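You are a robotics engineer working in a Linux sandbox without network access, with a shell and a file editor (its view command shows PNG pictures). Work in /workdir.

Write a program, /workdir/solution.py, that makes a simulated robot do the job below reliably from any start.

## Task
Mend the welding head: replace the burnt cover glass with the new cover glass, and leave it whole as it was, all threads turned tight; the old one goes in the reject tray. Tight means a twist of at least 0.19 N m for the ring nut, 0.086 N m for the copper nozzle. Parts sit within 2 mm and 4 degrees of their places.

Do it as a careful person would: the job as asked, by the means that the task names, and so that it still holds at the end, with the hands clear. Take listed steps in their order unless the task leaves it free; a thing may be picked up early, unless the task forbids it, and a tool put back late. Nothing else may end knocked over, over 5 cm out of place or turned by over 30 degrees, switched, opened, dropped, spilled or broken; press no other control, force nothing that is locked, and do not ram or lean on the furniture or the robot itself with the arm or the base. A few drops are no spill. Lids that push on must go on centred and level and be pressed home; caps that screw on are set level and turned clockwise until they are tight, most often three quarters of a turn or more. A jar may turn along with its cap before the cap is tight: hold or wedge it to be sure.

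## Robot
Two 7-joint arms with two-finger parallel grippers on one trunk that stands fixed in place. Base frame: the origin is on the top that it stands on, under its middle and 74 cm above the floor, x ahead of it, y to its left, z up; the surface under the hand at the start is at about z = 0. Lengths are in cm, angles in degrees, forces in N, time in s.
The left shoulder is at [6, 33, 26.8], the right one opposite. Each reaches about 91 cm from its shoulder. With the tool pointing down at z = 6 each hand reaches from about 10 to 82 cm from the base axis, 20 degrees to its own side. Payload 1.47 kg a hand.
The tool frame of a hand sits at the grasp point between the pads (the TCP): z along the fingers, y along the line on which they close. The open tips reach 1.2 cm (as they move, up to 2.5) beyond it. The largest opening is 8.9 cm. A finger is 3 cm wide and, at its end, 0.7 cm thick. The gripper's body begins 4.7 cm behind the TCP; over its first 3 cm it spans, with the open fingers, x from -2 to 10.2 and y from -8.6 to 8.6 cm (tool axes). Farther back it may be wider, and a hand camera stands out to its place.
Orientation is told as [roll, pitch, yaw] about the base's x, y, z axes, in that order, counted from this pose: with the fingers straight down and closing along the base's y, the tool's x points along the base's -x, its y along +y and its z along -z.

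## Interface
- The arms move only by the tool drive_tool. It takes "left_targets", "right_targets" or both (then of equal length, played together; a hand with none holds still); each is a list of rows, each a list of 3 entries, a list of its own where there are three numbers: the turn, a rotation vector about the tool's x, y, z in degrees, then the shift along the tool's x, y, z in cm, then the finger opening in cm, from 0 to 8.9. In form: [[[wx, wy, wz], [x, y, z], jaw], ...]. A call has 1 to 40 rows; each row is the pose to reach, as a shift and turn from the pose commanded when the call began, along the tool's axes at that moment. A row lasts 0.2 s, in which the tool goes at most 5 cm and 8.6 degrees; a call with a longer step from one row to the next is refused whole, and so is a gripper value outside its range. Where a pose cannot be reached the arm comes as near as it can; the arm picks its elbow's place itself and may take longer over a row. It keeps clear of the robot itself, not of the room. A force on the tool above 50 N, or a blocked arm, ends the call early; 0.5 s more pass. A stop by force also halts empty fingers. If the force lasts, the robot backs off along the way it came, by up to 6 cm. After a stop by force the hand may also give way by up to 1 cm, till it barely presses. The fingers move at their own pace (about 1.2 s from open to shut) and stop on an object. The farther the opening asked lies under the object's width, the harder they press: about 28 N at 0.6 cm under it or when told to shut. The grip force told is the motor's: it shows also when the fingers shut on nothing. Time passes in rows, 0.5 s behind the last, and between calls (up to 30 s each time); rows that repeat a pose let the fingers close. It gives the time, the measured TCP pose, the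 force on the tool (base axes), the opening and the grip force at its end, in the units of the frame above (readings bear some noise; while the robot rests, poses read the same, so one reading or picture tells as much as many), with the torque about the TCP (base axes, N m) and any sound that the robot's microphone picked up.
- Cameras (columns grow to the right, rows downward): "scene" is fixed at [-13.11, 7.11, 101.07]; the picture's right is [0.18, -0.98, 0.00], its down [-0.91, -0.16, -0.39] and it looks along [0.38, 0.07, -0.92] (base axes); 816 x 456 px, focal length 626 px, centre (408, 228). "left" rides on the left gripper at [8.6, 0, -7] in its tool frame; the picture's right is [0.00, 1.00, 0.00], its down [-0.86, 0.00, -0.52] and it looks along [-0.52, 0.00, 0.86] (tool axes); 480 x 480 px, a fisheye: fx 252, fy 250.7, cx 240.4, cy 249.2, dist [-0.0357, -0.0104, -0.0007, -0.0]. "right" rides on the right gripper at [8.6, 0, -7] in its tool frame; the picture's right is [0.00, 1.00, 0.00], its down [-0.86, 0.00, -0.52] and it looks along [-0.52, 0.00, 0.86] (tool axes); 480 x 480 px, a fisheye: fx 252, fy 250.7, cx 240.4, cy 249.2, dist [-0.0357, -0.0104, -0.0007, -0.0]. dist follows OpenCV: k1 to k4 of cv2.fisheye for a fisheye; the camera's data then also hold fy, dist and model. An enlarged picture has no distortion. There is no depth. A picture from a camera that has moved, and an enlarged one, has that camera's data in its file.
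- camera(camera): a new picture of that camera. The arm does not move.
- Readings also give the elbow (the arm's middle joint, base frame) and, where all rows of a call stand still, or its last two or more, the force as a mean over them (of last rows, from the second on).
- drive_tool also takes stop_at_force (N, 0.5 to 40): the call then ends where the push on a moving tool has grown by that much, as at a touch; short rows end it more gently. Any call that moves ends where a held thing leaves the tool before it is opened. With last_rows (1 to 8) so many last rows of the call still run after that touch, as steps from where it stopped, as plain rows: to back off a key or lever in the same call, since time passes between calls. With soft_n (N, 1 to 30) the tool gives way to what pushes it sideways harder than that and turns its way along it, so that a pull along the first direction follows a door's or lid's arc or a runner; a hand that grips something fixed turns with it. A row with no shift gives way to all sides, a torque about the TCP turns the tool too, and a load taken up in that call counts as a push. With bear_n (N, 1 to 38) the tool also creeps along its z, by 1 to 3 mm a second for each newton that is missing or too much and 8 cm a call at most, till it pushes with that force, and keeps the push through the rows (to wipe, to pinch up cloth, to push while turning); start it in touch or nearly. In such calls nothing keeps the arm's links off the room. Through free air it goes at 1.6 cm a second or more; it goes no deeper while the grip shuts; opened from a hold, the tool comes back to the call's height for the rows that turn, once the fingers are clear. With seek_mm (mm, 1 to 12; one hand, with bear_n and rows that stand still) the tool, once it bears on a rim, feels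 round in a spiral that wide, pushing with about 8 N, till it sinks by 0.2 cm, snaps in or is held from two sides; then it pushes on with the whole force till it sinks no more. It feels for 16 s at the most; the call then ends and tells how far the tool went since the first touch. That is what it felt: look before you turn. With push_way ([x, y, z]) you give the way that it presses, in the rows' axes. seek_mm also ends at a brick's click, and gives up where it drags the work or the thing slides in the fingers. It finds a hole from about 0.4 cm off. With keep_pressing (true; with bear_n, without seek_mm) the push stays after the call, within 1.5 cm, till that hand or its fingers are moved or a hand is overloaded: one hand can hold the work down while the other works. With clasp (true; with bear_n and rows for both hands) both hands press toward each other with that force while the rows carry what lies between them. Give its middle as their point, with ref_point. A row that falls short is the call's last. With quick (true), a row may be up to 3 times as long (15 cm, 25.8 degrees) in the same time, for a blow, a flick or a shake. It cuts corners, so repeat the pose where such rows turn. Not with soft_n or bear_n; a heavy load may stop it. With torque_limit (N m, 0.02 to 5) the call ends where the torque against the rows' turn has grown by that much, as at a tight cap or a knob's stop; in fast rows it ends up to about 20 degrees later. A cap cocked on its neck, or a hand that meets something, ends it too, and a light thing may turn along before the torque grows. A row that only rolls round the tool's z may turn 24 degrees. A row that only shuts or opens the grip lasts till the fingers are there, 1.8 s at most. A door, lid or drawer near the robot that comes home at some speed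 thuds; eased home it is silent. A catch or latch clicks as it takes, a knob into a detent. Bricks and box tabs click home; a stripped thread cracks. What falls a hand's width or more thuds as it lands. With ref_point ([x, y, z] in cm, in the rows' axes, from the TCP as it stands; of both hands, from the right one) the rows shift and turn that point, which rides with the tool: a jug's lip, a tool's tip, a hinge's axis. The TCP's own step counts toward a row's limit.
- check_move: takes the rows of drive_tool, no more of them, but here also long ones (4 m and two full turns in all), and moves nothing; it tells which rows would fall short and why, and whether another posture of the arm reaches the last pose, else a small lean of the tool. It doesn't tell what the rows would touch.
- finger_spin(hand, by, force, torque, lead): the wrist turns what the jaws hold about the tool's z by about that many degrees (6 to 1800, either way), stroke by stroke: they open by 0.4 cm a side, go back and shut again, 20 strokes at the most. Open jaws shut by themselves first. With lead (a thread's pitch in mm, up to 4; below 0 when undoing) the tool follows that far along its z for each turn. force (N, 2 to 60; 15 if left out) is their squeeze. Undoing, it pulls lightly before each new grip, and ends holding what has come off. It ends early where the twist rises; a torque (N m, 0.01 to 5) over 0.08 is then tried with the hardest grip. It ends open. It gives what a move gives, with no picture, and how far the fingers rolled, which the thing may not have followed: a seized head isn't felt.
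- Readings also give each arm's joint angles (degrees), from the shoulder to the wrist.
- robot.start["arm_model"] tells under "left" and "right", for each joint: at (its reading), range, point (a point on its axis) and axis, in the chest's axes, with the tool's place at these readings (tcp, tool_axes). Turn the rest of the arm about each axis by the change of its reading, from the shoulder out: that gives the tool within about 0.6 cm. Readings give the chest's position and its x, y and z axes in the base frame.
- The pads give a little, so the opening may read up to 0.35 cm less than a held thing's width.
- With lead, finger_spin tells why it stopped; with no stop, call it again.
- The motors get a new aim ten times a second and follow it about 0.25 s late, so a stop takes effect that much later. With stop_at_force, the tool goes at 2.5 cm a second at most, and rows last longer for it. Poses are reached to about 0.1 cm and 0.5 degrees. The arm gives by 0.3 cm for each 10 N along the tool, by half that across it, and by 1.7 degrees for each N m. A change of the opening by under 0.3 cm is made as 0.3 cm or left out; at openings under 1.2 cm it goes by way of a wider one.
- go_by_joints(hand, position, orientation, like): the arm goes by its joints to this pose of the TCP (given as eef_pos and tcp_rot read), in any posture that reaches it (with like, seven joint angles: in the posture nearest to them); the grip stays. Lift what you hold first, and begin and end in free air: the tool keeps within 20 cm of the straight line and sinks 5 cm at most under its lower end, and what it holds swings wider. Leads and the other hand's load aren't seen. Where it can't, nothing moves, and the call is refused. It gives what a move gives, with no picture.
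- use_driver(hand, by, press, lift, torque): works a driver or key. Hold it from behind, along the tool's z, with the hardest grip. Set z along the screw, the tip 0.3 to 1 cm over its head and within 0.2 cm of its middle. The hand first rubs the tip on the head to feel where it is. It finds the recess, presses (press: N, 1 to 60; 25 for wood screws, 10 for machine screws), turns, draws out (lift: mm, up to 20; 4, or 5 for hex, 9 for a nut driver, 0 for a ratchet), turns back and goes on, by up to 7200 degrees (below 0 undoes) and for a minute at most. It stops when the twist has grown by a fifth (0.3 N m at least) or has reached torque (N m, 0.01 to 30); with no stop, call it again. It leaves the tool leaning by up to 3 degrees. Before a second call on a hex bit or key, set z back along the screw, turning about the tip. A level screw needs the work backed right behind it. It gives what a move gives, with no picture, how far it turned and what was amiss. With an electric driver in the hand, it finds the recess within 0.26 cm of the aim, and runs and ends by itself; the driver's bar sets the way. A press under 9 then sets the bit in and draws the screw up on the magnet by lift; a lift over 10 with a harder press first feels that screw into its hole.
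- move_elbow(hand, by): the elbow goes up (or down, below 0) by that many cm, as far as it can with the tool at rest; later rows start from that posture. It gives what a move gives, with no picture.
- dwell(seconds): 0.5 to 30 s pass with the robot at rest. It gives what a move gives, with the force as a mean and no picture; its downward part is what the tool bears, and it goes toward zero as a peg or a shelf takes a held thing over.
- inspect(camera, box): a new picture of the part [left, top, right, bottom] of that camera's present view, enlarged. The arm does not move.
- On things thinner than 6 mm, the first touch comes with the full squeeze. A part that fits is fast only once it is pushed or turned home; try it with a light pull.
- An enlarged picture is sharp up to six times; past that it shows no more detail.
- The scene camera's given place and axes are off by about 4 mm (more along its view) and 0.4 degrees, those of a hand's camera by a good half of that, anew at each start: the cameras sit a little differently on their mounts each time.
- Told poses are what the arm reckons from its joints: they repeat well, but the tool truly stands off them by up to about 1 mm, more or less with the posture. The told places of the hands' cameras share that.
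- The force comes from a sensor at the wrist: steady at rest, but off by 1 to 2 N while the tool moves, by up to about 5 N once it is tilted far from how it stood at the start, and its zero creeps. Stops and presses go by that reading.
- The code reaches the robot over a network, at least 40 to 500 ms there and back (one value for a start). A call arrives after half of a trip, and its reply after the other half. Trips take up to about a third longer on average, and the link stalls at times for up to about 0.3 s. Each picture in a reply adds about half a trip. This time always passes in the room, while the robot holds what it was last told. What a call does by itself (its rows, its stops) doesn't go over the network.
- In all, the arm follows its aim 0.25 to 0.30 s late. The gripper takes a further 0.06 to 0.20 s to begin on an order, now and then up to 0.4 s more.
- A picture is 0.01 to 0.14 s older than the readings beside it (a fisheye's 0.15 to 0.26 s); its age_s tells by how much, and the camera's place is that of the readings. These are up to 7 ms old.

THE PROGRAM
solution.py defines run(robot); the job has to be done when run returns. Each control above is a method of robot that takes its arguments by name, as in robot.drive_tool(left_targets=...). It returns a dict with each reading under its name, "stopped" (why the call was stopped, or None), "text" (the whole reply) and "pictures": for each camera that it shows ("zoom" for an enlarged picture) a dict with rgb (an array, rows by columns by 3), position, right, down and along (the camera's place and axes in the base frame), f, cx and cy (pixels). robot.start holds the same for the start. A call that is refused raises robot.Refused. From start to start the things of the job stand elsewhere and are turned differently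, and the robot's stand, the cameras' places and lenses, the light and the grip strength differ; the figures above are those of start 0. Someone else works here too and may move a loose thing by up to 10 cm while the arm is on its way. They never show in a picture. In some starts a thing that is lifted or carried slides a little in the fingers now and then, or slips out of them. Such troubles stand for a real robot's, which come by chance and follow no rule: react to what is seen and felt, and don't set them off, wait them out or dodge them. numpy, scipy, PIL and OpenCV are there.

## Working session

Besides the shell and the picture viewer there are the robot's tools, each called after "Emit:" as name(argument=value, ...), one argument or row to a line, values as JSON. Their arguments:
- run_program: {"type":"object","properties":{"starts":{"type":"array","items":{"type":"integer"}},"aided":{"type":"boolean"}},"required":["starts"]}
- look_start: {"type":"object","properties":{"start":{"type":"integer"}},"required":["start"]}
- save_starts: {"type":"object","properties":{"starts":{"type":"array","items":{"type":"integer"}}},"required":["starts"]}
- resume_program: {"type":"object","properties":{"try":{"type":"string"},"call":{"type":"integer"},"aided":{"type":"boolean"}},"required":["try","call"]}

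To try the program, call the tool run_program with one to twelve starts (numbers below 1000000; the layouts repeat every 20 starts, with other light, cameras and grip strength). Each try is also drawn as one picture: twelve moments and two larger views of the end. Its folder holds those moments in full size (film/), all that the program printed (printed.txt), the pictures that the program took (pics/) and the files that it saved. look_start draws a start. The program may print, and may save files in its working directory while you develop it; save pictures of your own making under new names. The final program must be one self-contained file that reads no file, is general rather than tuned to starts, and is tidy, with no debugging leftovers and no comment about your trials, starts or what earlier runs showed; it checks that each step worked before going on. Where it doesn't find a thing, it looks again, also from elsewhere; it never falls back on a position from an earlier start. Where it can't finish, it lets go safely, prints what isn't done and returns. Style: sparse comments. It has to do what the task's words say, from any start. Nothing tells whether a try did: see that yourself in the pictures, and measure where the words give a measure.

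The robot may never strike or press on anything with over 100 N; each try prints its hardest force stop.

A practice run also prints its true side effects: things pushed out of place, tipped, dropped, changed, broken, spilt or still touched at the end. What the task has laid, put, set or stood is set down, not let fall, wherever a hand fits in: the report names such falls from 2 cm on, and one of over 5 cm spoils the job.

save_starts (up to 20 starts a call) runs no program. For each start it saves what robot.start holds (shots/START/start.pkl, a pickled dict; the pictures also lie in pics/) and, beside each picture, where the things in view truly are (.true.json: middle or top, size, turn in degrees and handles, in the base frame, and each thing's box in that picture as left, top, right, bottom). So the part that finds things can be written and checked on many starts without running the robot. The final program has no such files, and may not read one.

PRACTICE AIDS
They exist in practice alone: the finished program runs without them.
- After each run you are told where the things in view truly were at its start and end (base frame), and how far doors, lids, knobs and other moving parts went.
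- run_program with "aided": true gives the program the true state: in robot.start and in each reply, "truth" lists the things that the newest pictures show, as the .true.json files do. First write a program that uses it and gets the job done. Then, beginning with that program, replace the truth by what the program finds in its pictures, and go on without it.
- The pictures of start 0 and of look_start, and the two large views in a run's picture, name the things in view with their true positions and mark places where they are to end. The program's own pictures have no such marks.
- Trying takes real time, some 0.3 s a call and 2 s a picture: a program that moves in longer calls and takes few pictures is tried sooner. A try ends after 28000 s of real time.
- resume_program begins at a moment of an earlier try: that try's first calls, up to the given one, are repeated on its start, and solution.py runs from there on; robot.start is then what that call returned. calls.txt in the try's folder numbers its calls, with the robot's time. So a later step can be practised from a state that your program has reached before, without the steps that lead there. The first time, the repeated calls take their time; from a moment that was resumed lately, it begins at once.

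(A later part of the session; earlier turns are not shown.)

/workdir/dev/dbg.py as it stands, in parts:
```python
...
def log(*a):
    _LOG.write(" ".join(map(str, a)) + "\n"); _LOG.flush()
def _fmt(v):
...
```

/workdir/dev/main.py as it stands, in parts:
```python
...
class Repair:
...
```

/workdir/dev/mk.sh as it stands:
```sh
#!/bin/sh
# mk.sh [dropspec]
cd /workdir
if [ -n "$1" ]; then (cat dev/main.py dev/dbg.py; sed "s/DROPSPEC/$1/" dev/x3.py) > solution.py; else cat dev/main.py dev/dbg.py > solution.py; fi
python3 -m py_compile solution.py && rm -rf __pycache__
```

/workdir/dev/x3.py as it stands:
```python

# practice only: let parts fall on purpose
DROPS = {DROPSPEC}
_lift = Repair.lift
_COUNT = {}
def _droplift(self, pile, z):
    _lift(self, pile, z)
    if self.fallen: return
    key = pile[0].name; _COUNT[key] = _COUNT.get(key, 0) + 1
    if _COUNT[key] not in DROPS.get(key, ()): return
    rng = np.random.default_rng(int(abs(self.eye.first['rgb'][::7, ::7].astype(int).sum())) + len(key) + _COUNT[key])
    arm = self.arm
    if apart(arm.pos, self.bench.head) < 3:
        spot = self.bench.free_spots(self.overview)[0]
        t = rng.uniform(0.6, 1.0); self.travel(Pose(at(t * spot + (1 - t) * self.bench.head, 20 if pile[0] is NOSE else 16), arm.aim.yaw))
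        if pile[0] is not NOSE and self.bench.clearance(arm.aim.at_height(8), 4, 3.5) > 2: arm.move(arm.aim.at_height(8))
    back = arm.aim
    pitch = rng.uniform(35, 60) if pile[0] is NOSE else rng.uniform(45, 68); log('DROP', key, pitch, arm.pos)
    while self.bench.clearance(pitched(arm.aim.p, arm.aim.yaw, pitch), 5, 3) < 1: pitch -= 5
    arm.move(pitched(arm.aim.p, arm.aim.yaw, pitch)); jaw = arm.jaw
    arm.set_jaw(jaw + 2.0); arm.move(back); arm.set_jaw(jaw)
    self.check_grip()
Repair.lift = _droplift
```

```bash
cd /workdir && cp dev/main.py dev/main_v7.py && cat >> dev/dbg.py <<'EOF'
_plan0 = Repair.plan
def _logplan(self, goal, *then):
    out = _plan0(self, goal, *then)
    if out is None: log('      noplan', _fmt(goal))
    return out
Repair.plan = _logplan
EOF
dev/mk.sh "'gas ring': (1,), 'new glass': (1,)"
```

```text
(no output)
```

Emit:
run_program(
  starts=[41,43,44,46,47,50,54,55,57,58],
  aided=true,
)

```text
start 41: the program ran to its end; ended at 817 s after 427 calls; force stops 0; side effects: none; picture: runs/057_start41/film.png
truly, at the start (base frame, cm): new cover glass middle [17.8, -18.8, 0.8], turned 64.0 degrees; nose cone middle [27.0, 10.0, 11.4], turned -90.0 degrees; spatter shield middle [27.0, 10.0, 13.9], turned -90.0 degrees; ring nut middle [27.0, 10.0, 9.0], turned -90.0 degrees; copper nozzle middle [27.0, 10.0, 15.8], turned -90.0 degrees; reject tray top [33.3, -10.7, 0.4], turned -154.0 degrees; reject tray middle [33.3, -10.7, 1.3], turned -154.0 degrees; leaflet middle [53.9, 11.2, 13.3], turned -97.0 degrees
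truly, at the end (base frame, cm): new cover glass middle [27.0, 10.0, 7.7], turned 125.0 degrees; nose cone middle [27.0, 10.0, 11.4], turned -106.0 degrees; spatter shield middle [27.0, 10.0, 13.9], turned -106.0 degrees; ring nut middle [27.0, 10.0, 9.0], turned -135.0 degrees; copper nozzle middle [27.0, 10.0, 15.8], turned -106.0 degrees; burnt cover glass middle [33.3, -10.6, 1.2], turned -75.0 degrees; reject tray top [33.3, -10.6, 0.4], turned -154.0 degrees; reject tray middle [33.3, -10.6, 1.3], turned -154.0 degrees; leaflet middle [53.9, 11.2, 13.3], turned -97.0 degrees
Trying again: the gas ring slipped out of the fingers
Trying again: the new glass slipped out of the fingers
The cover glass is replaced and the ring nut is tight.
t 816.8 calls 427

start 43: the program ran to its end; ended at 746 s after 341 calls; force stops 0; side effects: none; picture: runs/057_start43/film.png
truly, at the start (base frame, cm): new cover glass middle [32.3, -8.3, 0.8], turned -50.0 degrees; nose cone middle [27.0, 10.0, 11.4], turned -90.0 degrees; spatter shield middle [27.0, 10.0, 13.9], turned -90.0 degrees; ring nut middle [27.0, 10.0, 9.0], turned -90.0 degrees; copper nozzle middle [27.0, 10.0, 15.8], turned -90.0 degrees; reject tray top [13.9, 3.6, 0.4], turned 126.0 degrees; leaflet middle [53.7, 14.1, 13.3], turned -103.0 degrees
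truly, at the end (base frame, cm): new cover glass middle [23.1, 0.5, 0.8], turned -3.0 degrees; gas ring middle [45.0, -17.9, 0.8], turned -173.0 degrees; seal ring middle [32.2, -20.6, 0.8], turned 18.0 degrees; nose cone middle [18.8, -8.0, 3.8], turned -89.0 degrees; spatter shield middle [18.8, -8.0, 6.3], turned -89.0 degrees; ring nut middle [18.9, -8.0, 2.3], turned -124.0 degrees; copper nozzle middle [18.8, -8.0, 8.1], turned -89.0 degrees; burnt cover glass middle [14.1, 3.3, 1.2], turned 120.0 degrees; reject tray top [14.1, 3.5, 0.4], turned 126.0 degrees; reject tray middle [14.1, 3.5, 1.3], turned 126.0 degrees; leaflet middle [53.7, 14.1, 13.3], turned -103.0 degrees
Trying again: the gas ring slipped out of the fingers
Trying again: the new glass slipped out of the fingers
Trying again: the hand met something on its way to the new glass
Trying again: the hand met something on its way to the new glass
Trying again: the hand met something on its way to the new glass
Trying again: the hand met something on its way to the new glass
Trying again: the hand met something on its way to the new glass
Stopped: the new glass could not be put in its place. Not done: fit the new glass; put the rings back; screw the nose on tight; see that the burnt glass is still in the tray
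t 746.2 calls 341

start 44: the program ran to its end; ended at 449 s after 293 calls; force stops 0; side effects: none; picture: runs/057_start44/film.png
truly, at the start (base frame, cm): new cover glass middle [18.9, 13.5, 0.8], turned -150.0 degrees; nose cone middle [27.0, 25.0, 11.4], turned -90.0 degrees; spatter shield middle [27.0, 25.0, 13.9], turned -90.0 degrees; ring nut middle [27.0, 25.0, 9.0], turned -90.0 degrees; copper nozzle middle [27.0, 25.0, 15.8], turned -90.0 degrees; reject tray top [24.5, -0.7, 0.4], turned -75.0 degrees; leaflet middle [54.4, 28.8, 13.3], turned -94.0 degrees; reject tray middle [24.5, -0.7, 1.3], turned -75.0 degrees; bench bin middle [58.0, 67.0, 4.3], turned -90.0 degrees
truly, at the end (base frame, cm): new cover glass middle [27.0, 25.0, 7.7], turned 76.0 degrees; nose cone middle [27.1, 25.0, 11.4], turned -90.0 degrees; spatter shield middle [27.1, 25.0, 13.9], turned -90.0 degrees; ring nut middle [27.0, 25.0, 9.0], turned -119.0 degrees; copper nozzle middle [27.1, 25.0, 15.8], turned -90.0 degrees; burnt cover glass middle [24.4, -0.6, 1.2], turned -90.0 degrees; reject tray top [24.5, -0.7, 0.4], turned -75.0 degrees; reject tray middle [24.5, -0.7, 1.3], turned -75.0 degrees
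Trying again: the gas ring slipped out of the fingers
Trying again: the new glass slipped out of the fingers
The cover glass is replaced and the ring nut is tight.
t 448.9 calls 293

start 46: the program ran to its end; ended at 651 s after 327 calls; force stops 0; side effects: none; picture: runs/057_start46/film.png
truly, at the start (base frame, cm): new cover glass middle [32.1, -13.7, 0.8], turned -53.0 degrees; nose cone middle [27.0, 10.0, 11.4], turned -90.0 degrees; spatter shield middle [27.0, 10.0, 13.9], turned -90.0 degrees; ring nut middle [27.0, 10.0, 9.0], turned -90.0 degrees; copper nozzle middle [27.0, 10.0, 15.8], turned -90.0 degrees; reject tray top [17.9, -12.1, 0.4], turned -80.0 degrees; leaflet middle [51.9, 5.0, 13.3], turned -100.0 degrees; reject tray middle [17.9, -12.1, 1.3], turned -80.0 degrees
truly, at the end (base frame, cm): new cover glass middle [27.0, 10.0, 7.7], turned -90.0 degrees; nose cone middle [27.0, 10.0, 11.4], turned -120.0 degrees; spatter shield middle [27.0, 10.0, 13.9], turned -120.0 degrees; ring nut middle [27.0, 10.0, 9.0], turned -148.0 degrees; copper nozzle middle [27.0, 10.0, 15.8], turned -120.0 degrees; burnt cover glass middle [18.1, -12.2, 1.2], turned -89.0 degrees; reject tray top [17.9, -12.1, 0.4], turned -80.0 degrees; reject tray middle [17.9, -12.1, 1.3], turned -80.0 degrees; leaflet middle [51.9, 5.0, 13.3], turned -100.0 degrees
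Trying again: the gas ring slipped out of the fingers
Trying again: the new glass slipped out of the fingers
The cover glass is replaced and the ring nut is tight.
t 650.8 calls 327

start 47: the program ran to its end; ended at 564 s after 333 calls; force stops 0; side effects: none; picture: runs/057_start47/film.png
truly, at the start (base frame, cm): new cover glass middle [39.8, 0.4, 0.8], turned 147.0 degrees; nose cone middle [32.0, 20.0, 11.4], turned -90.0 degrees; spatter shield middle [32.0, 20.0, 13.9], turned -90.0 degrees; ring nut middle [32.0, 20.0, 9.0], turned -90.0 degrees; copper nozzle middle [32.0, 20.0, 15.8], turned -90.0 degrees; reject tray top [40.9, -13.4, 0.4], turned -86.0 degrees; leaflet middle [62.2, 27.5, 13.3], turned -87.0 degrees; reject tray middle [40.9, -13.4, 1.3], turned -86.0 degrees
truly, at the end (base frame, cm): new cover glass middle [32.0, 20.0, 7.7], turned -8.0 degrees; nose cone middle [32.0, 20.0, 11.4], turned -90.0 degrees; spatter shield middle [32.0, 20.0, 13.9], turned -90.0 degrees; ring nut middle [32.0, 20.0, 9.0], turned 143.0 degrees; copper nozzle middle [32.0, 20.0, 15.8], turned -90.0 degrees; burnt cover glass middle [40.7, -13.4, 1.2], turned -90.0 degrees; reject tray top [40.9, -13.4, 0.4], turned -86.0 degrees; reject tray middle [40.9, -13.4, 1.3], turned -86.0 degrees
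Trying again: the gas ring slipped out of the fingers
Trying again: the new glass slipped out of the fingers
The cover glass is replaced and the ring nut is tight.
t 564.0 calls 333

start 50: the program ran to its end; ended at 374 s after 169 calls; force stops 0; side effects: none; picture: runs/057_start50/film.png
truly, at the start (base frame, cm): new cover glass middle [29.9, -11.0, 0.8], turned -23.0 degrees; nose cone middle [22.0, 10.0, 11.4], turned -90.0 degrees; spatter shield middle [22.0, 10.0, 13.9], turned -90.0 degrees; ring nut middle [22.0, 10.0, 9.0], turned -90.0 degrees; copper nozzle middle [22.0, 10.0, 15.8], turned -90.0 degrees; reject tray top [13.7, -17.8, 0.4], turned -72.0 degrees; leaflet middle [48.5, 17.2, 13.3], turned -103.0 degrees
truly, at the end (base frame, cm): new cover glass middle [29.9, -11.0, 0.8], turned -23.0 degrees; gas ring middle [20.9, -21.2, 0.8], turned -104.0 degrees; seal ring middle [29.5, -24.7, 0.8], turned -165.0 degrees; nose cone middle [19.0, -4.0, 3.8], turned -60.0 degrees; spatter shield middle [19.0, -4.0, 6.3], turned -60.0 degrees; ring nut middle [19.1, -4.0, 2.3], turned -93.0 degrees; copper nozzle middle [19.0, -4.0, 8.1], turned -60.0 degrees; burnt cover glass middle [22.0, 10.0, 7.7], turned -91.0 degrees; reject tray top [13.6, -17.8, 0.4], turned -73.0 degrees; leaflet middle [48.5, 17.2, 13.3], turned -103.0 degrees; reject tray middle [13.6, -17.8, 1.3], turned -73.0 degrees
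Trying again: the gas ring slipped out of the fingers
Stopped: the gas ring is not to be found. Not done: take the rings out; put the burnt glass in the tray; fit the new glass; put the rings back; screw the nose on tight; see that the burnt glass is still in the tray
t 373.7 calls 169

start 54: the program ran to its end; ended at 693 s after 418 calls; force stops 0; side effects: none; picture: runs/057_start54/film.png
truly, at the start (base frame, cm): new cover glass middle [4.6, 10.3, 0.8], turned 76.0 degrees; nose cone middle [12.0, 20.0, 11.4], turned -90.0 degrees; spatter shield middle [12.0, 20.0, 13.9], turned -90.0 degrees; ring nut middle [12.0, 20.0, 9.0], turned -90.0 degrees; copper nozzle middle [12.0, 20.0, 15.8], turned -90.0 degrees; reject tray top [12.6, 0.5, 0.4], turned -90.0 degrees; leaflet middle [38.3, 17.9, 13.3], turned -94.0 degrees; bench bin middle [43.0, 62.0, 4.3], turned -90.0 degrees
truly, at the end (base frame, cm): nose cone middle [12.0, 19.9, 11.4], turned -106.0 degrees; spatter shield middle [12.0, 19.9, 13.9], turned -106.0 degrees; ring nut middle [12.0, 20.0, 9.0], turned -136.0 degrees; copper nozzle middle [12.0, 19.9, 15.8], turned -106.0 degrees; burnt cover glass middle [12.5, 0.6, 1.2], turned 75.0 degrees; reject tray top [12.5, 0.6, 0.4], turned -91.0 degrees; leaflet middle [38.3, 17.9, 13.3], turned -94.0 degrees; reject tray middle [12.5, 0.6, 1.3], turned -91.0 degrees
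Trying again: the gas ring slipped out of the fingers
Trying again: the seal ring slipped out of the fingers
Trying again: the gas ring is not between the fingers
The cover glass is replaced and the ring nut is tight.
t 692.7 calls 418

start 55: the program ran to its end; ended at 311 s after 231 calls; force stops 0; side effects: none; picture: runs/057_start55/film.png
truly, at the start (base frame, cm): new cover glass middle [15.2, -8.6, 0.8], turned -114.0 degrees; nose cone middle [27.0, 10.0, 11.4], turned -90.0 degrees; spatter shield middle [27.0, 10.0, 13.9], turned -90.0 degrees; ring nut middle [27.0, 10.0, 9.0], turned -90.0 degrees; copper nozzle middle [27.0, 10.0, 15.8], turned -90.0 degrees; reject tray top [30.2, -9.7, 0.4], turned 36.0 degrees; reject tray middle [30.2, -9.7, 1.3], turned 36.0 degrees; leaflet middle [56.7, 9.0, 13.3], turned -88.0 degrees
truly, at the end (base frame, cm): new cover glass middle [6.1, -3.0, 0.8], turned -147.0 degrees; gas ring middle [25.0, -2.0, 0.8], turned -141.0 degrees; seal ring middle [25.0, -2.0, 1.8], turned -134.0 degrees; nose cone middle [23.1, -20.0, 3.8], turned -90.0 degrees; spatter shield middle [23.1, -20.0, 6.3], turned -90.0 degrees; ring nut middle [23.0, -20.0, 2.3], turned -122.0 degrees; copper nozzle middle [23.1, -20.0, 8.1], turned -90.0 degrees; burnt cover glass middle [30.0, -9.8, 1.2], turned -91.0 degrees; reject tray top [30.2, -9.7, 0.4], turned 36.0 degrees; reject tray middle [30.2, -9.7, 1.3], turned 36.0 degrees; leaflet middle [56.7, 9.0, 13.3], turned -88.0 degrees
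Trying again: the gas ring slipped out of the fingers
Trying again: the new glass slipped out of the fingers
Stopped: the new glass is not to be found. Not done: fit the new glass; put the rings back; screw the nose on tight; see that the burnt glass is still in the tray
t 310.6 calls 231

start 57: the program ran to its end; ended at 594 s after 426 calls; force stops 0; side effects: none; picture: runs/057_start57/film.png
truly, at the start (base frame, cm): new cover glass middle [18.1, 5.2, 0.8], turned -49.0 degrees; nose cone middle [22.0, 20.0, 11.4], turned -90.0 degrees; spatter shield middle [22.0, 20.0, 13.9], turned -90.0 degrees; ring nut middle [22.0, 20.0, 9.0], turned -90.0 degrees; copper nozzle middle [22.0, 20.0, 15.8], turned -90.0 degrees; reject tray top [24.4, -9.4, 0.4], turned 125.0 degrees; leaflet middle [44.4, 29.9, 13.3], turned -81.0 degrees; reject tray middle [24.4, -9.4, 1.3], turned 125.0 degrees
truly, at the end (base frame, cm): new cover glass middle [22.0, 20.0, 7.7], turned -24.0 degrees; nose cone middle [22.0, 20.0, 11.4], turned -90.0 degrees; spatter shield middle [22.0, 20.0, 13.9], turned -90.0 degrees; ring nut middle [22.0, 20.0, 9.0], turned -117.0 degrees; copper nozzle middle [22.0, 20.0, 15.8], turned -90.0 degrees; burnt cover glass middle [24.4, -9.5, 1.2], turned -90.0 degrees; reject tray top [24.4, -9.3, 0.4], turned 125.0 degrees; reject tray middle [24.4, -9.3, 1.3], turned 125.0 degrees; leaflet middle [44.4, 29.9, 13.3], turned -81.0 degrees
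Trying again: the gas ring slipped out of the fingers
Trying again: the new glass slipped out of the fingers
Trying again: the new glass sits askew in the fingers
Trying again: the seal ring is not where it was put
The cover glass is replaced and the ring nut is tight.
t 593.5 calls 426

start 58: the simulator could not run this start; take another
```

```bash
cd /workdir; ls; ls runs | tail -15; wc -l dev/main.py; cmp dev/main.py dev/main_v7.py && echo same; awk 'length>120' dev/main.py | wc -l
```

```text
dev
pics
runs
shots
solution.py
start0
v.png
055_start24
055_start34
055_start38
056_start14
056_start18
057_start41
057_start43
057_start44
057_start46
057_start47
057_start50
057_start54
057_start55
057_start57
057_start58
1191 dev/main.py
same
0
```

```bash
cd /workdir; sed -n 1,420p dev/main.py
```

```text
"""Replace the cover glass of the welding head.

The ring nut is undone and lifted off together with the cone, shield and nozzle, so the
nozzle's thread stays shut. Lengths are in cm, angles in degrees, forces in N.
"""
from collections import namedtuple
from contextlib import suppress
from itertools import product

import cv2
import numpy as np
from scipy import ndimage
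from scipy.optimize import least_squares
from scipy.spatial.transform import Rotation

UP = np.array([0.0, 0.0, 1.0])
DOWN = np.diag([-1.0, 1.0, -1.0])
SHOULDER = {"left": np.array([6.0, 33.0]), "right": np.array([6.0, -33.0])}
MAST = np.array([-2.0, 0.0])


class Trouble(Exception):
    """The job cannot go on."""


class Mishap(Trouble):
    """A step went wrong and may be tried again."""


class OutOfReach(Trouble):
    """The arm finds no way to a place."""


def unit(v):
    return v / np.maximum(np.linalg.norm(v, axis=-1, keepdims=True), 1e-9)


def at(xy, z):
    return np.array([xy[0], xy[1], z], float)


def turn(rotvec):
    return Rotation.from_rotvec(rotvec, degrees=True).as_matrix()


def bearing(v):
    return float(np.degrees(np.arctan2(v[1], v[0])))


def heading(angle):
    return np.array([np.cos(np.radians(angle)), np.sin(np.radians(angle)), 0.0])


def wrapped(angle):
    return (angle + 180) % 360 - 180


def apart(a, b):
    return float(np.hypot(a[0] - b[0], a[1] - b[1]))


def best_first(rated):
    return [entry for _, entry in sorted(rated, key=lambda pair: pair[0])]


ROUND = np.array([heading(angle) for angle in range(0, 360, 5)])
WAYS = ROUND[::2, :2].T


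# ---------------------------------------------------------------- parts

class Part(namedtuple("Part", "name rims spigot height width grip stand home colour")):
    """A round part. Its rims (radius, z), its height and the TCP's grip height count from its foot,
    which is at the height stand on a flat top and at the height home in the head."""

    def points(self, foot, lean=(0, 0, 0), whole=False):
        rims = self.rims + ((self.spigot, -self.stand),) * (whole and self.spigot > 0)
        return foot + np.concatenate([ROUND * radius + UP * z for radius, z in rims]) @ turn(lean).T


SEAT = 6.9
# The nose is seen by its nozzle and gripped by its ring nut.
NOSE = Part("nose", ((1.11, 0), (1.11, 0.8), (0.39, 2.97)), 0, 3.0, 5.1, -0.5, 6.6, 14.3,
            lambda blue, red, yellow: (red > 0.13) & (yellow < 0.42))
GLASS = Part("new glass", ((1.475, 0), (1.475, 1.6)), 0, 1.6, 3.0, 3.42, 0.0, SEAT,
             lambda blue, red, yellow: blue > 0.36)
BURNT = Part("burnt glass", ((1.475, 0), (1.475, 1.6)), 0, 1.6, 3.0, 3.42, 0.0, SEAT,
             lambda blue, red, yellow: (blue < -0.16) & (red > 0.04) & (red < 0.22) & (yellow < 0.33))
GAS = Part("gas ring", ((1.5, 0), (1.5, 0.9), (1.4, 1.0)), 1.03, 1.0, 3.0, 2.6, 0.6, 8.5,
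           lambda blue, red, yellow: (blue < -0.08) & (red < 0.24) & (yellow > 0.11))
SEAL = Part("seal ring", ((1.51, 0), (1.51, 0.78), (1.36, 0.9)), 0.7, 0.9, 3.0, 2.6, 0.6, 9.5,
            lambda blue, red, yellow: red > 0.25)

NOSE_SAG = 1.33      # the nozzle's foot below its standing place, when the nose hangs in its nut
NUT_WAIST = -3.6     # the nut's middle, from the nozzle's foot
NUT_GRIP = 12.9      # the TCP's height at the tight nut
NUT_JAW = 5.8
NUT_PITCH = 0.15
NUT_THREAD = 1080
NUT_LOOSE = NUT_GRIP + NUT_PITCH * NUT_THREAD / 360
NUT_TWIST = 0.29
PLUG = 11, 0, -11    # the head's yellow plug, from the nozzle's foot
FLOORS = TABLE, TRAY_FLOOR, PLATE, BODY = 0.0, 0.4, 0.8, 5.7
TIP, FINGER = 2.5, 1.5
PITCHES = -22, 68


# ---------------------------------------------------------------- arms

class Pose(namedtuple("Pose", "p yaw lean")):
    """A TCP pose: place, unwrapped yaw, and a lean (rotation vector) away from pointing down."""

    def __new__(cls, p, yaw, lean=(0, 0, 0)):
        return super().__new__(cls, np.array(p, float), float(yaw), np.array(lean, float))

    @property
    def axes(self):
        return turn(self.lean) @ turn(UP * self.yaw) @ DOWN

    def shifted(self, by):
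        return Pose(self.p + by, self.yaw, self.lean)

    def at_height(self, z):
        return Pose(at(self.p, z), self.yaw, self.lean)

    def toward(self, other, t):
        return Pose(*(a + (b - a) * t for a, b in zip(self, other)))


def pitched(point, yaw, pitch):
    """A pose turned about the closing line, with the fingers toward the camera's side."""
    return Pose(point, yaw, pitch * heading(yaw + 90))


def path(poses, step, swing, roll):
    """Poses in between, at most step cm and swing degrees apart (roll degrees on the spot)."""
    track = []
    for a, b in zip(poses, poses[1:]):
        shift, lean = np.linalg.norm(b.p - a.p), np.linalg.norm(b.lean - a.lean)
        angle = (abs(b.yaw - a.yaw) + lean) / (roll if shift + lean < 1e-6 else swing)
        count = int(np.ceil(max(shift / step, angle) - 1e-6))
        track += [a.toward(b, (i + 1) / count) for i in range(count)]
    return track or [poses[-1]]


class Arm:
    def __init__(self, robot, side):
        self.robot, self.side = robot, side
        self.read(robot.start)
        self.aim = self.measured(0.0)
        self.jaw = min(self.opening, 8.9)

    def read(self, reply):
        self.pos = np.array(reply[self.side + "_eef_pos"], float)
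        self.axes = Rotation.from_euler("xyz", reply[self.side + "_tcp_rot"], degrees=True).as_matrix() @ DOWN
        self.twist = float(reply[self.side + "_ft_torque"][2])
        self.opening = float(reply[self.side + "_opening"])
        self.joints = reply[self.side + "_joint angles"]
        self.stopped = reply.get("stopped") or ""

    def measured(self, near_yaw):
        normal = np.cross(-UP, self.axes[:, 2])
        lean = unit(normal) * np.degrees(np.arctan2(np.linalg.norm(normal), -self.axes[2, 2]))
        yaw = bearing((turn(-lean) @ self.axes @ DOWN)[:, 0])
        return Pose(self.pos, near_yaw + wrapped(yaw - near_yaw), lean)

    def rows(self, track):
        back, rows = self.aim.axes.T, []
        for pose in track:
            spin = Rotation.from_matrix(back @ pose.axes).as_rotvec(degrees=True)
            if abs(pose.yaw - self.aim.yaw) > 175:
                spin = UP * (self.aim.yaw - pose.yaw)
            rows.append([spin.tolist(), (back @ (pose.p - self.aim.p)).tolist(), float(self.jaw)])
        return {self.side + "_targets": rows}

    def play(self, track, **options):
        """Drive through the poses, one a row; False if the arm stopped or fell short."""
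        while track:
            count = next((i for i, pose in enumerate(track) if i == 40 or abs(pose.yaw - self.aim.yaw) > 175), None)
            part, track = track[:count], track[count:] if count else []
            start, end = self.aim, part[-1]
            reply = self.robot.drive_tool(**self.rows(part), **options)
            self.read(reply)
            if "row's line" in self.stopped and end.yaw == start.yaw and apart(start.p, end.p) < 0.5:
                way = unit(end.p - start.p)
                self.aim = start.shifted(way * ((self.pos - start.p) @ way))
                return False
            if self.stopped or "out of reach" in reply["text"]:
                self.aim = self.measured((start.yaw + end.yaw) / 2)
                return False
            seen = self.measured(end.yaw)
            self.aim = seen if abs(seen.yaw - end.yaw) > 1.2 else end
        return True

    def move(self, *poses, step=4.0, rest=0, **options):
        return self.play(path([self.aim, *poses], step, 8.0, 22.6) + [poses[-1]] * rest, **options)

    def retrace(self, *poses):
        """Go back the way through these poses, from where the hand has stopped on it."""
        track = [poses[0], *path(poses, 4.0, 8.0, 22.6)]
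        here = np.argmin([np.linalg.norm(pose.p - self.pos) + abs(pose.yaw - self.aim.yaw) / 10 for pose in track])
        self.move(*track[:max(1, here)][::-1])

    def true_up(self, goal):
        """Rows count from the robot's own aim, which can drift from ours: correct for that in free air."""
        for _ in range(2):
            seen = self.measured(goal.yaw)
            if apart(seen.p, goal.p) > 0.1 or abs(seen.p[2] - goal.p[2]) > 0.15 or abs(seen.yaw - goal.yaw) > 0.7 \
                    or np.linalg.norm(seen.lean - goal.lean) > 0.6:
                self.aim = self.aim.toward(seen, 0.8)
                self.move(goal, rest=1)

    def seek(self, width):
        """Feel round for the hole that the load bears beside, and push it in."""
        self.read(self.robot.drive_tool(**self.rows([self.aim] * 2), bear_n=10, seek_mm=width))
        self.aim = self.measured(self.aim.yaw)

    def set_jaw(self, opening):
        if opening != self.jaw:
            self.jaw = opening
            self.play([self.aim])

    def reaches(self, *poses):
        track = path([self.aim, *poses], 8.0, 30.0, 30.0)
        return len(track) <= 40 and "fall short" not in self.robot.check_move(**self.rows(track))["text"]

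    def repose(self, point, like):
        """Go to the point with the fingers down, in the posture nearest to these joint angles."""
        with suppress(self.robot.Refused):
            self.read(self.robot.go_by_joints(hand=self.side, position=[float(v) for v in point],
                                              orientation=[0, 0, 0], like=like))
            self.aim = self.measured(0.0)

    def raise_elbow(self):
        """The elbow swings aside in tight places and would stay there."""
        if abs(self.joints[4]) > 45:
            self.read(self.robot.move_elbow(hand=self.side, by=40))

    def is_contorted(self):
        inside_out = self.joints[1] > 60 and self.joints[2] > 100
        return np.linalg.norm(self.aim.lean) < 12 and (self.joints[5] < 0 or inside_out)

    def park(self):
        """Swing the left arm round its shoulder and turn its bulky joints away from the work."""
        centre = SHOULDER[self.side]
        for _ in range(3):
            first, radius = bearing(self.aim.p[:2] - centre), apart(self.aim.p, centre)
            angles = np.linspace(first, 140, int(abs(140 - first) / 10) + 2)
            reaches = np.interp(angles, [max(first, 60), 140], [radius, 42])
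            arc = [Pose(at(centre, 42) + reach * heading(angle), 0) for angle, reach in zip(angles, reaches)]
            swung = self.move(*arc)
            self.repose(self.pos, [-180, -9, 40, 94, 0, 94, 35])
            if swung:
                return


# ---------------------------------------------------------------- pictures

Patch = namedtuple("Patch", "middle outline length area")
Match = namedtuple("Match", "foot lean misfit outline")


class Camera:
    """A picture's camera, corrected by mount: a shift and a turn in its own axes."""

    def __init__(self, picture, mount):
        axes = np.column_stack([picture[key] for key in ("right", "down", "along")])
        self.eye = picture["position"] + axes @ mount[:3]
        self.axes = axes @ turn(mount[3:])
        self.focal = np.array([picture["f"], picture.get("fy", picture["f"])])
        self.centre = np.array([picture["cx"], picture["cy"]])
        self.dist = picture.get("dist")

    def bend(self, angle):
        if self.dist is None:
            return np.tan(np.minimum(angle, 1.5))
        return angle * np.polyval([*self.dist[::-1], 1.0], np.minimum(angle, 1.5) ** 2)

    def project(self, points):
        local = (points - self.eye) @ self.axes
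        angle = np.arctan2(np.linalg.norm(local[..., :2], axis=-1), local[..., 2])
        return self.centre + self.focal * unit(local[..., :2]) * self.bend(angle)[..., None]

    def on_level(self, pixels, z):
        flat = (pixels - self.centre) / self.focal
        angles = np.linspace(0, 1.5, 1500)
        angle = np.interp(np.linalg.norm(flat, axis=-1), self.bend(angles), angles)[..., None]
        rays = np.concatenate([unit(flat) * np.sin(angle), np.cos(angle)], -1) @ self.axes.T
        return self.eye + rays * ((z - self.eye[2]) / np.minimum(rays[..., 2:], -1e-3))

    def pixel_size(self, point):
        return np.linalg.norm(point - self.eye) / self.focal[0]

    def toward(self, point, axis):
        """How much each way in the picture runs along the axis through the point."""
        return unit(self.project(point + axis) - self.project(point)) @ WAYS

    def gaps(self, points, outline):
        """How far the points' outline stands out from the given one, in cm, all round."""
        return ((self.project(points) @ WAYS).max(0) - outline) * self.pixel_size(points.mean(0))


class View(Camera):
    def __init__(self, picture, mount, balance):
        super().__init__(picture, mount)
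        self.picture = picture
        self.rgb = cv2.GaussianBlur(picture["rgb"].astype(np.float32), (0, 0), 0.8) * balance
        r, g, b = self.rgb.transpose(2, 0, 1)
        self.tints = (b - r) / (b + r + 10), (r - g) / (r + g + 10), (g - b) / (g + b + 10)

    def sample(self, image, points):
        pixels = self.project(points)
        return ndimage.map_coordinates(image.astype(np.float32), [pixels[..., 1], pixels[..., 0]], order=1)

    def bare(self, points):
        """How far each point looks like bare table, from 0 to 1."""
        return self.sample((self.tints[0] > 0.05) & (self.tints[0] < 0.24) & (self.rgb[..., 2] > 60), points)

    def patches(self, part, z, gain=1):
        """The patches of the part's colour and of about its size, taken to be at the height z.

        A gain above 1 takes in paler shades as well.
        """
        for most, thinnest in [(gain, 5)] if self.dist is None else [(1, 1), (1.3, 1), (1.7, 1), (1.3, 3)]:
            masks = [part.colour(*(g * tint for tint in self.tints)) for g in {1, most ** 0.5, most}]
            mask = cv2.morphologyEx(np.any(masks, 0).astype(np.uint8), cv2.MORPH_OPEN, np.ones((thinnest, thinnest)))
            for border in cv2.findContours(mask, cv2.RETR_EXTERNAL, cv2.CHAIN_APPROX_NONE)[0]:
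                if len(border) > 16:
                    pixels = border[:, 0].astype(float)
                    middle = self.on_level((pixels.min(0) + pixels.max(0)) / 2, z)
                    size = self.pixel_size(middle)
                    length = np.ptp(pixels @ WAYS, axis=0).max() * size
                    if 1.4 < length < 7:
                        yield Patch(middle, (pixels @ WAYS).max(0) + 0.5, length, cv2.contourArea(border) * size ** 2)

    def patch_at(self, part, spot, gain):
        solid = [patch for patch in self.patches(part, spot[2], gain) if patch.area > 1.5]
        return min(solid, key=lambda patch: apart(patch.middle, spot), default=None)

    def matches(self, part, z, spread=(5, 5, 0, 0, 0), near=None):
        """Fit the standing part to each patch of its colour, best first. spread frees x, y, z and two leans."""
        found = []
        for middle, outline, *_ in self.patches(part, z + part.height / 2):
            start = at(middle if near is None else near, z)
            # Only the far side counts where the wall is too dark to tell or is sunk in the seat.
            ways = self.toward(start, UP) > -0.2 if part is BURNT or z == SEAT else slice(None)

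            def pose(u):
                return start + (u * spread)[:3], at((u * spread)[3:], 0)

            def gaps(u):
                return self.gaps(part.points(*pose(u)), outline)[ways]

            def strain(u):
                gap = gaps(u)
                return np.r_[gap / (1 + (gap / 0.03) ** 2) ** 0.25, 0.03 * u]

            u = least_squares(strain, np.zeros(5), max_nfev=40).x
            found.append(Match(*pose(u), np.percentile(abs(gaps(u)), 75), outline))
        return sorted(found, key=lambda match: match.misfit)

    def shows_shield(self, foot):
        """Whether the colourless spatter shield lies round this nozzle."""
        plain = (abs(self.tints[0] + 0.02) < 0.1) & (abs(self.tints[1]) < 0.06)
        return self.sample(plain, foot + 1.8 * ROUND).mean() > 0.45


def fit_anyhow(part, views, spot, floor):
    """Fit a part that may lie any way up to its outlines in several views; gives misfit, foot and axis."""
    fits = [(np.inf, np.inf, spot, UP)]
    for gain in (1, 2, 4) if part is BURNT else (1, 1.4):
        patches = [view.patch_at(part, spot, gain) for view in views]
        for lean in [(0, 0, 0), (180, 0, 0), *(90 * ROUND[::9])] if all(patches) else []:
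            shape, axis = part.points(0, lean, whole=True), turn(lean) @ UP

            def gaps(u):
                points, top = u[:3] + shape @ turn(30 * u[3:]).T, turn(30 * u[3:]) @ axis
                seen = [view.gaps(points, patch.outline) for view, patch in zip(views, patches)]
                above = points[:, 2].min() - floor
                resting = [min(above, 0.4 * np.tanh(above))] * 6
                if part is NOSE:
                    # A fallen nose lies level on its nut, and the shield may hide the nozzle's foot.
                    seen = [gap * np.clip(1 + 3 * view.toward(u[:3], top), 0, 1) for view, gap in zip(views, seen)]
                    resting = [0.3 * (u[2] - floor - part.width / 2), top[2]] * 3
                return np.concatenate([*seen, 0.02 * u[3:], resting])

            start = np.r_[patches[-1].middle - axis * part.height / 2, 0, 0, 0]
            fit = least_squares(gaps, start, loss="soft_l1", f_scale=0.05, max_nfev=20)
            misfit = np.percentile(abs(fit.fun[fit.fun != 0]), 75)
            fits.append((fit.cost, misfit, fit.x[:3], turn(30 * fit.x[3:]) @ axis))
    return min(fits, key=lambda fit: fit[0])[1:]


class Eye:
    """The camera on the working hand."""

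    def __init__(self, robot, arm):
        self.robot, self.arm = robot, arm
        self.first = robot.start["pictures"][arm.side]
        self.first_pos, self.first_axes = arm.pos, arm.axes
        self.mount = np.zeros(6)
        palm = np.median(self.first["rgb"][430:460, 180:300].reshape(-1, 3), axis=0) + 1
        self.balance = (palm[1] / palm).astype(np.float32)

    def wide(self):
        return View(self.robot.camera(camera=self.arm.side)["pictures"][self.arm.side], self.mount, self.balance)

    def close(self, point, radius=3.5):
        lens = Camera(self.first, self.mount)
        point = self.first_pos + self.first_axes @ self.arm.axes.T @ (point - self.arm.pos)
        half = min(radius / lens.pixel_size(point), 230)
        middle = np.clip(lens.project(point), half, 479 - half)
        reply = self.robot.inspect(camera=self.arm.side, box=[int(v) for v in (*(middle - half), *(middle + half))])
        return View(reply["pictures"]["zoom"], self.mount, self.balance)

    def calibrate(self, part, sightings):
        """Fit the camera's mount and the place of a fixed part to its outlines; gives that place."""
        foot = sightings[0][1].foot
        spread = np.array([0.2, 0.2, 0.3, 0.25, 0.25, 0.25])
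```

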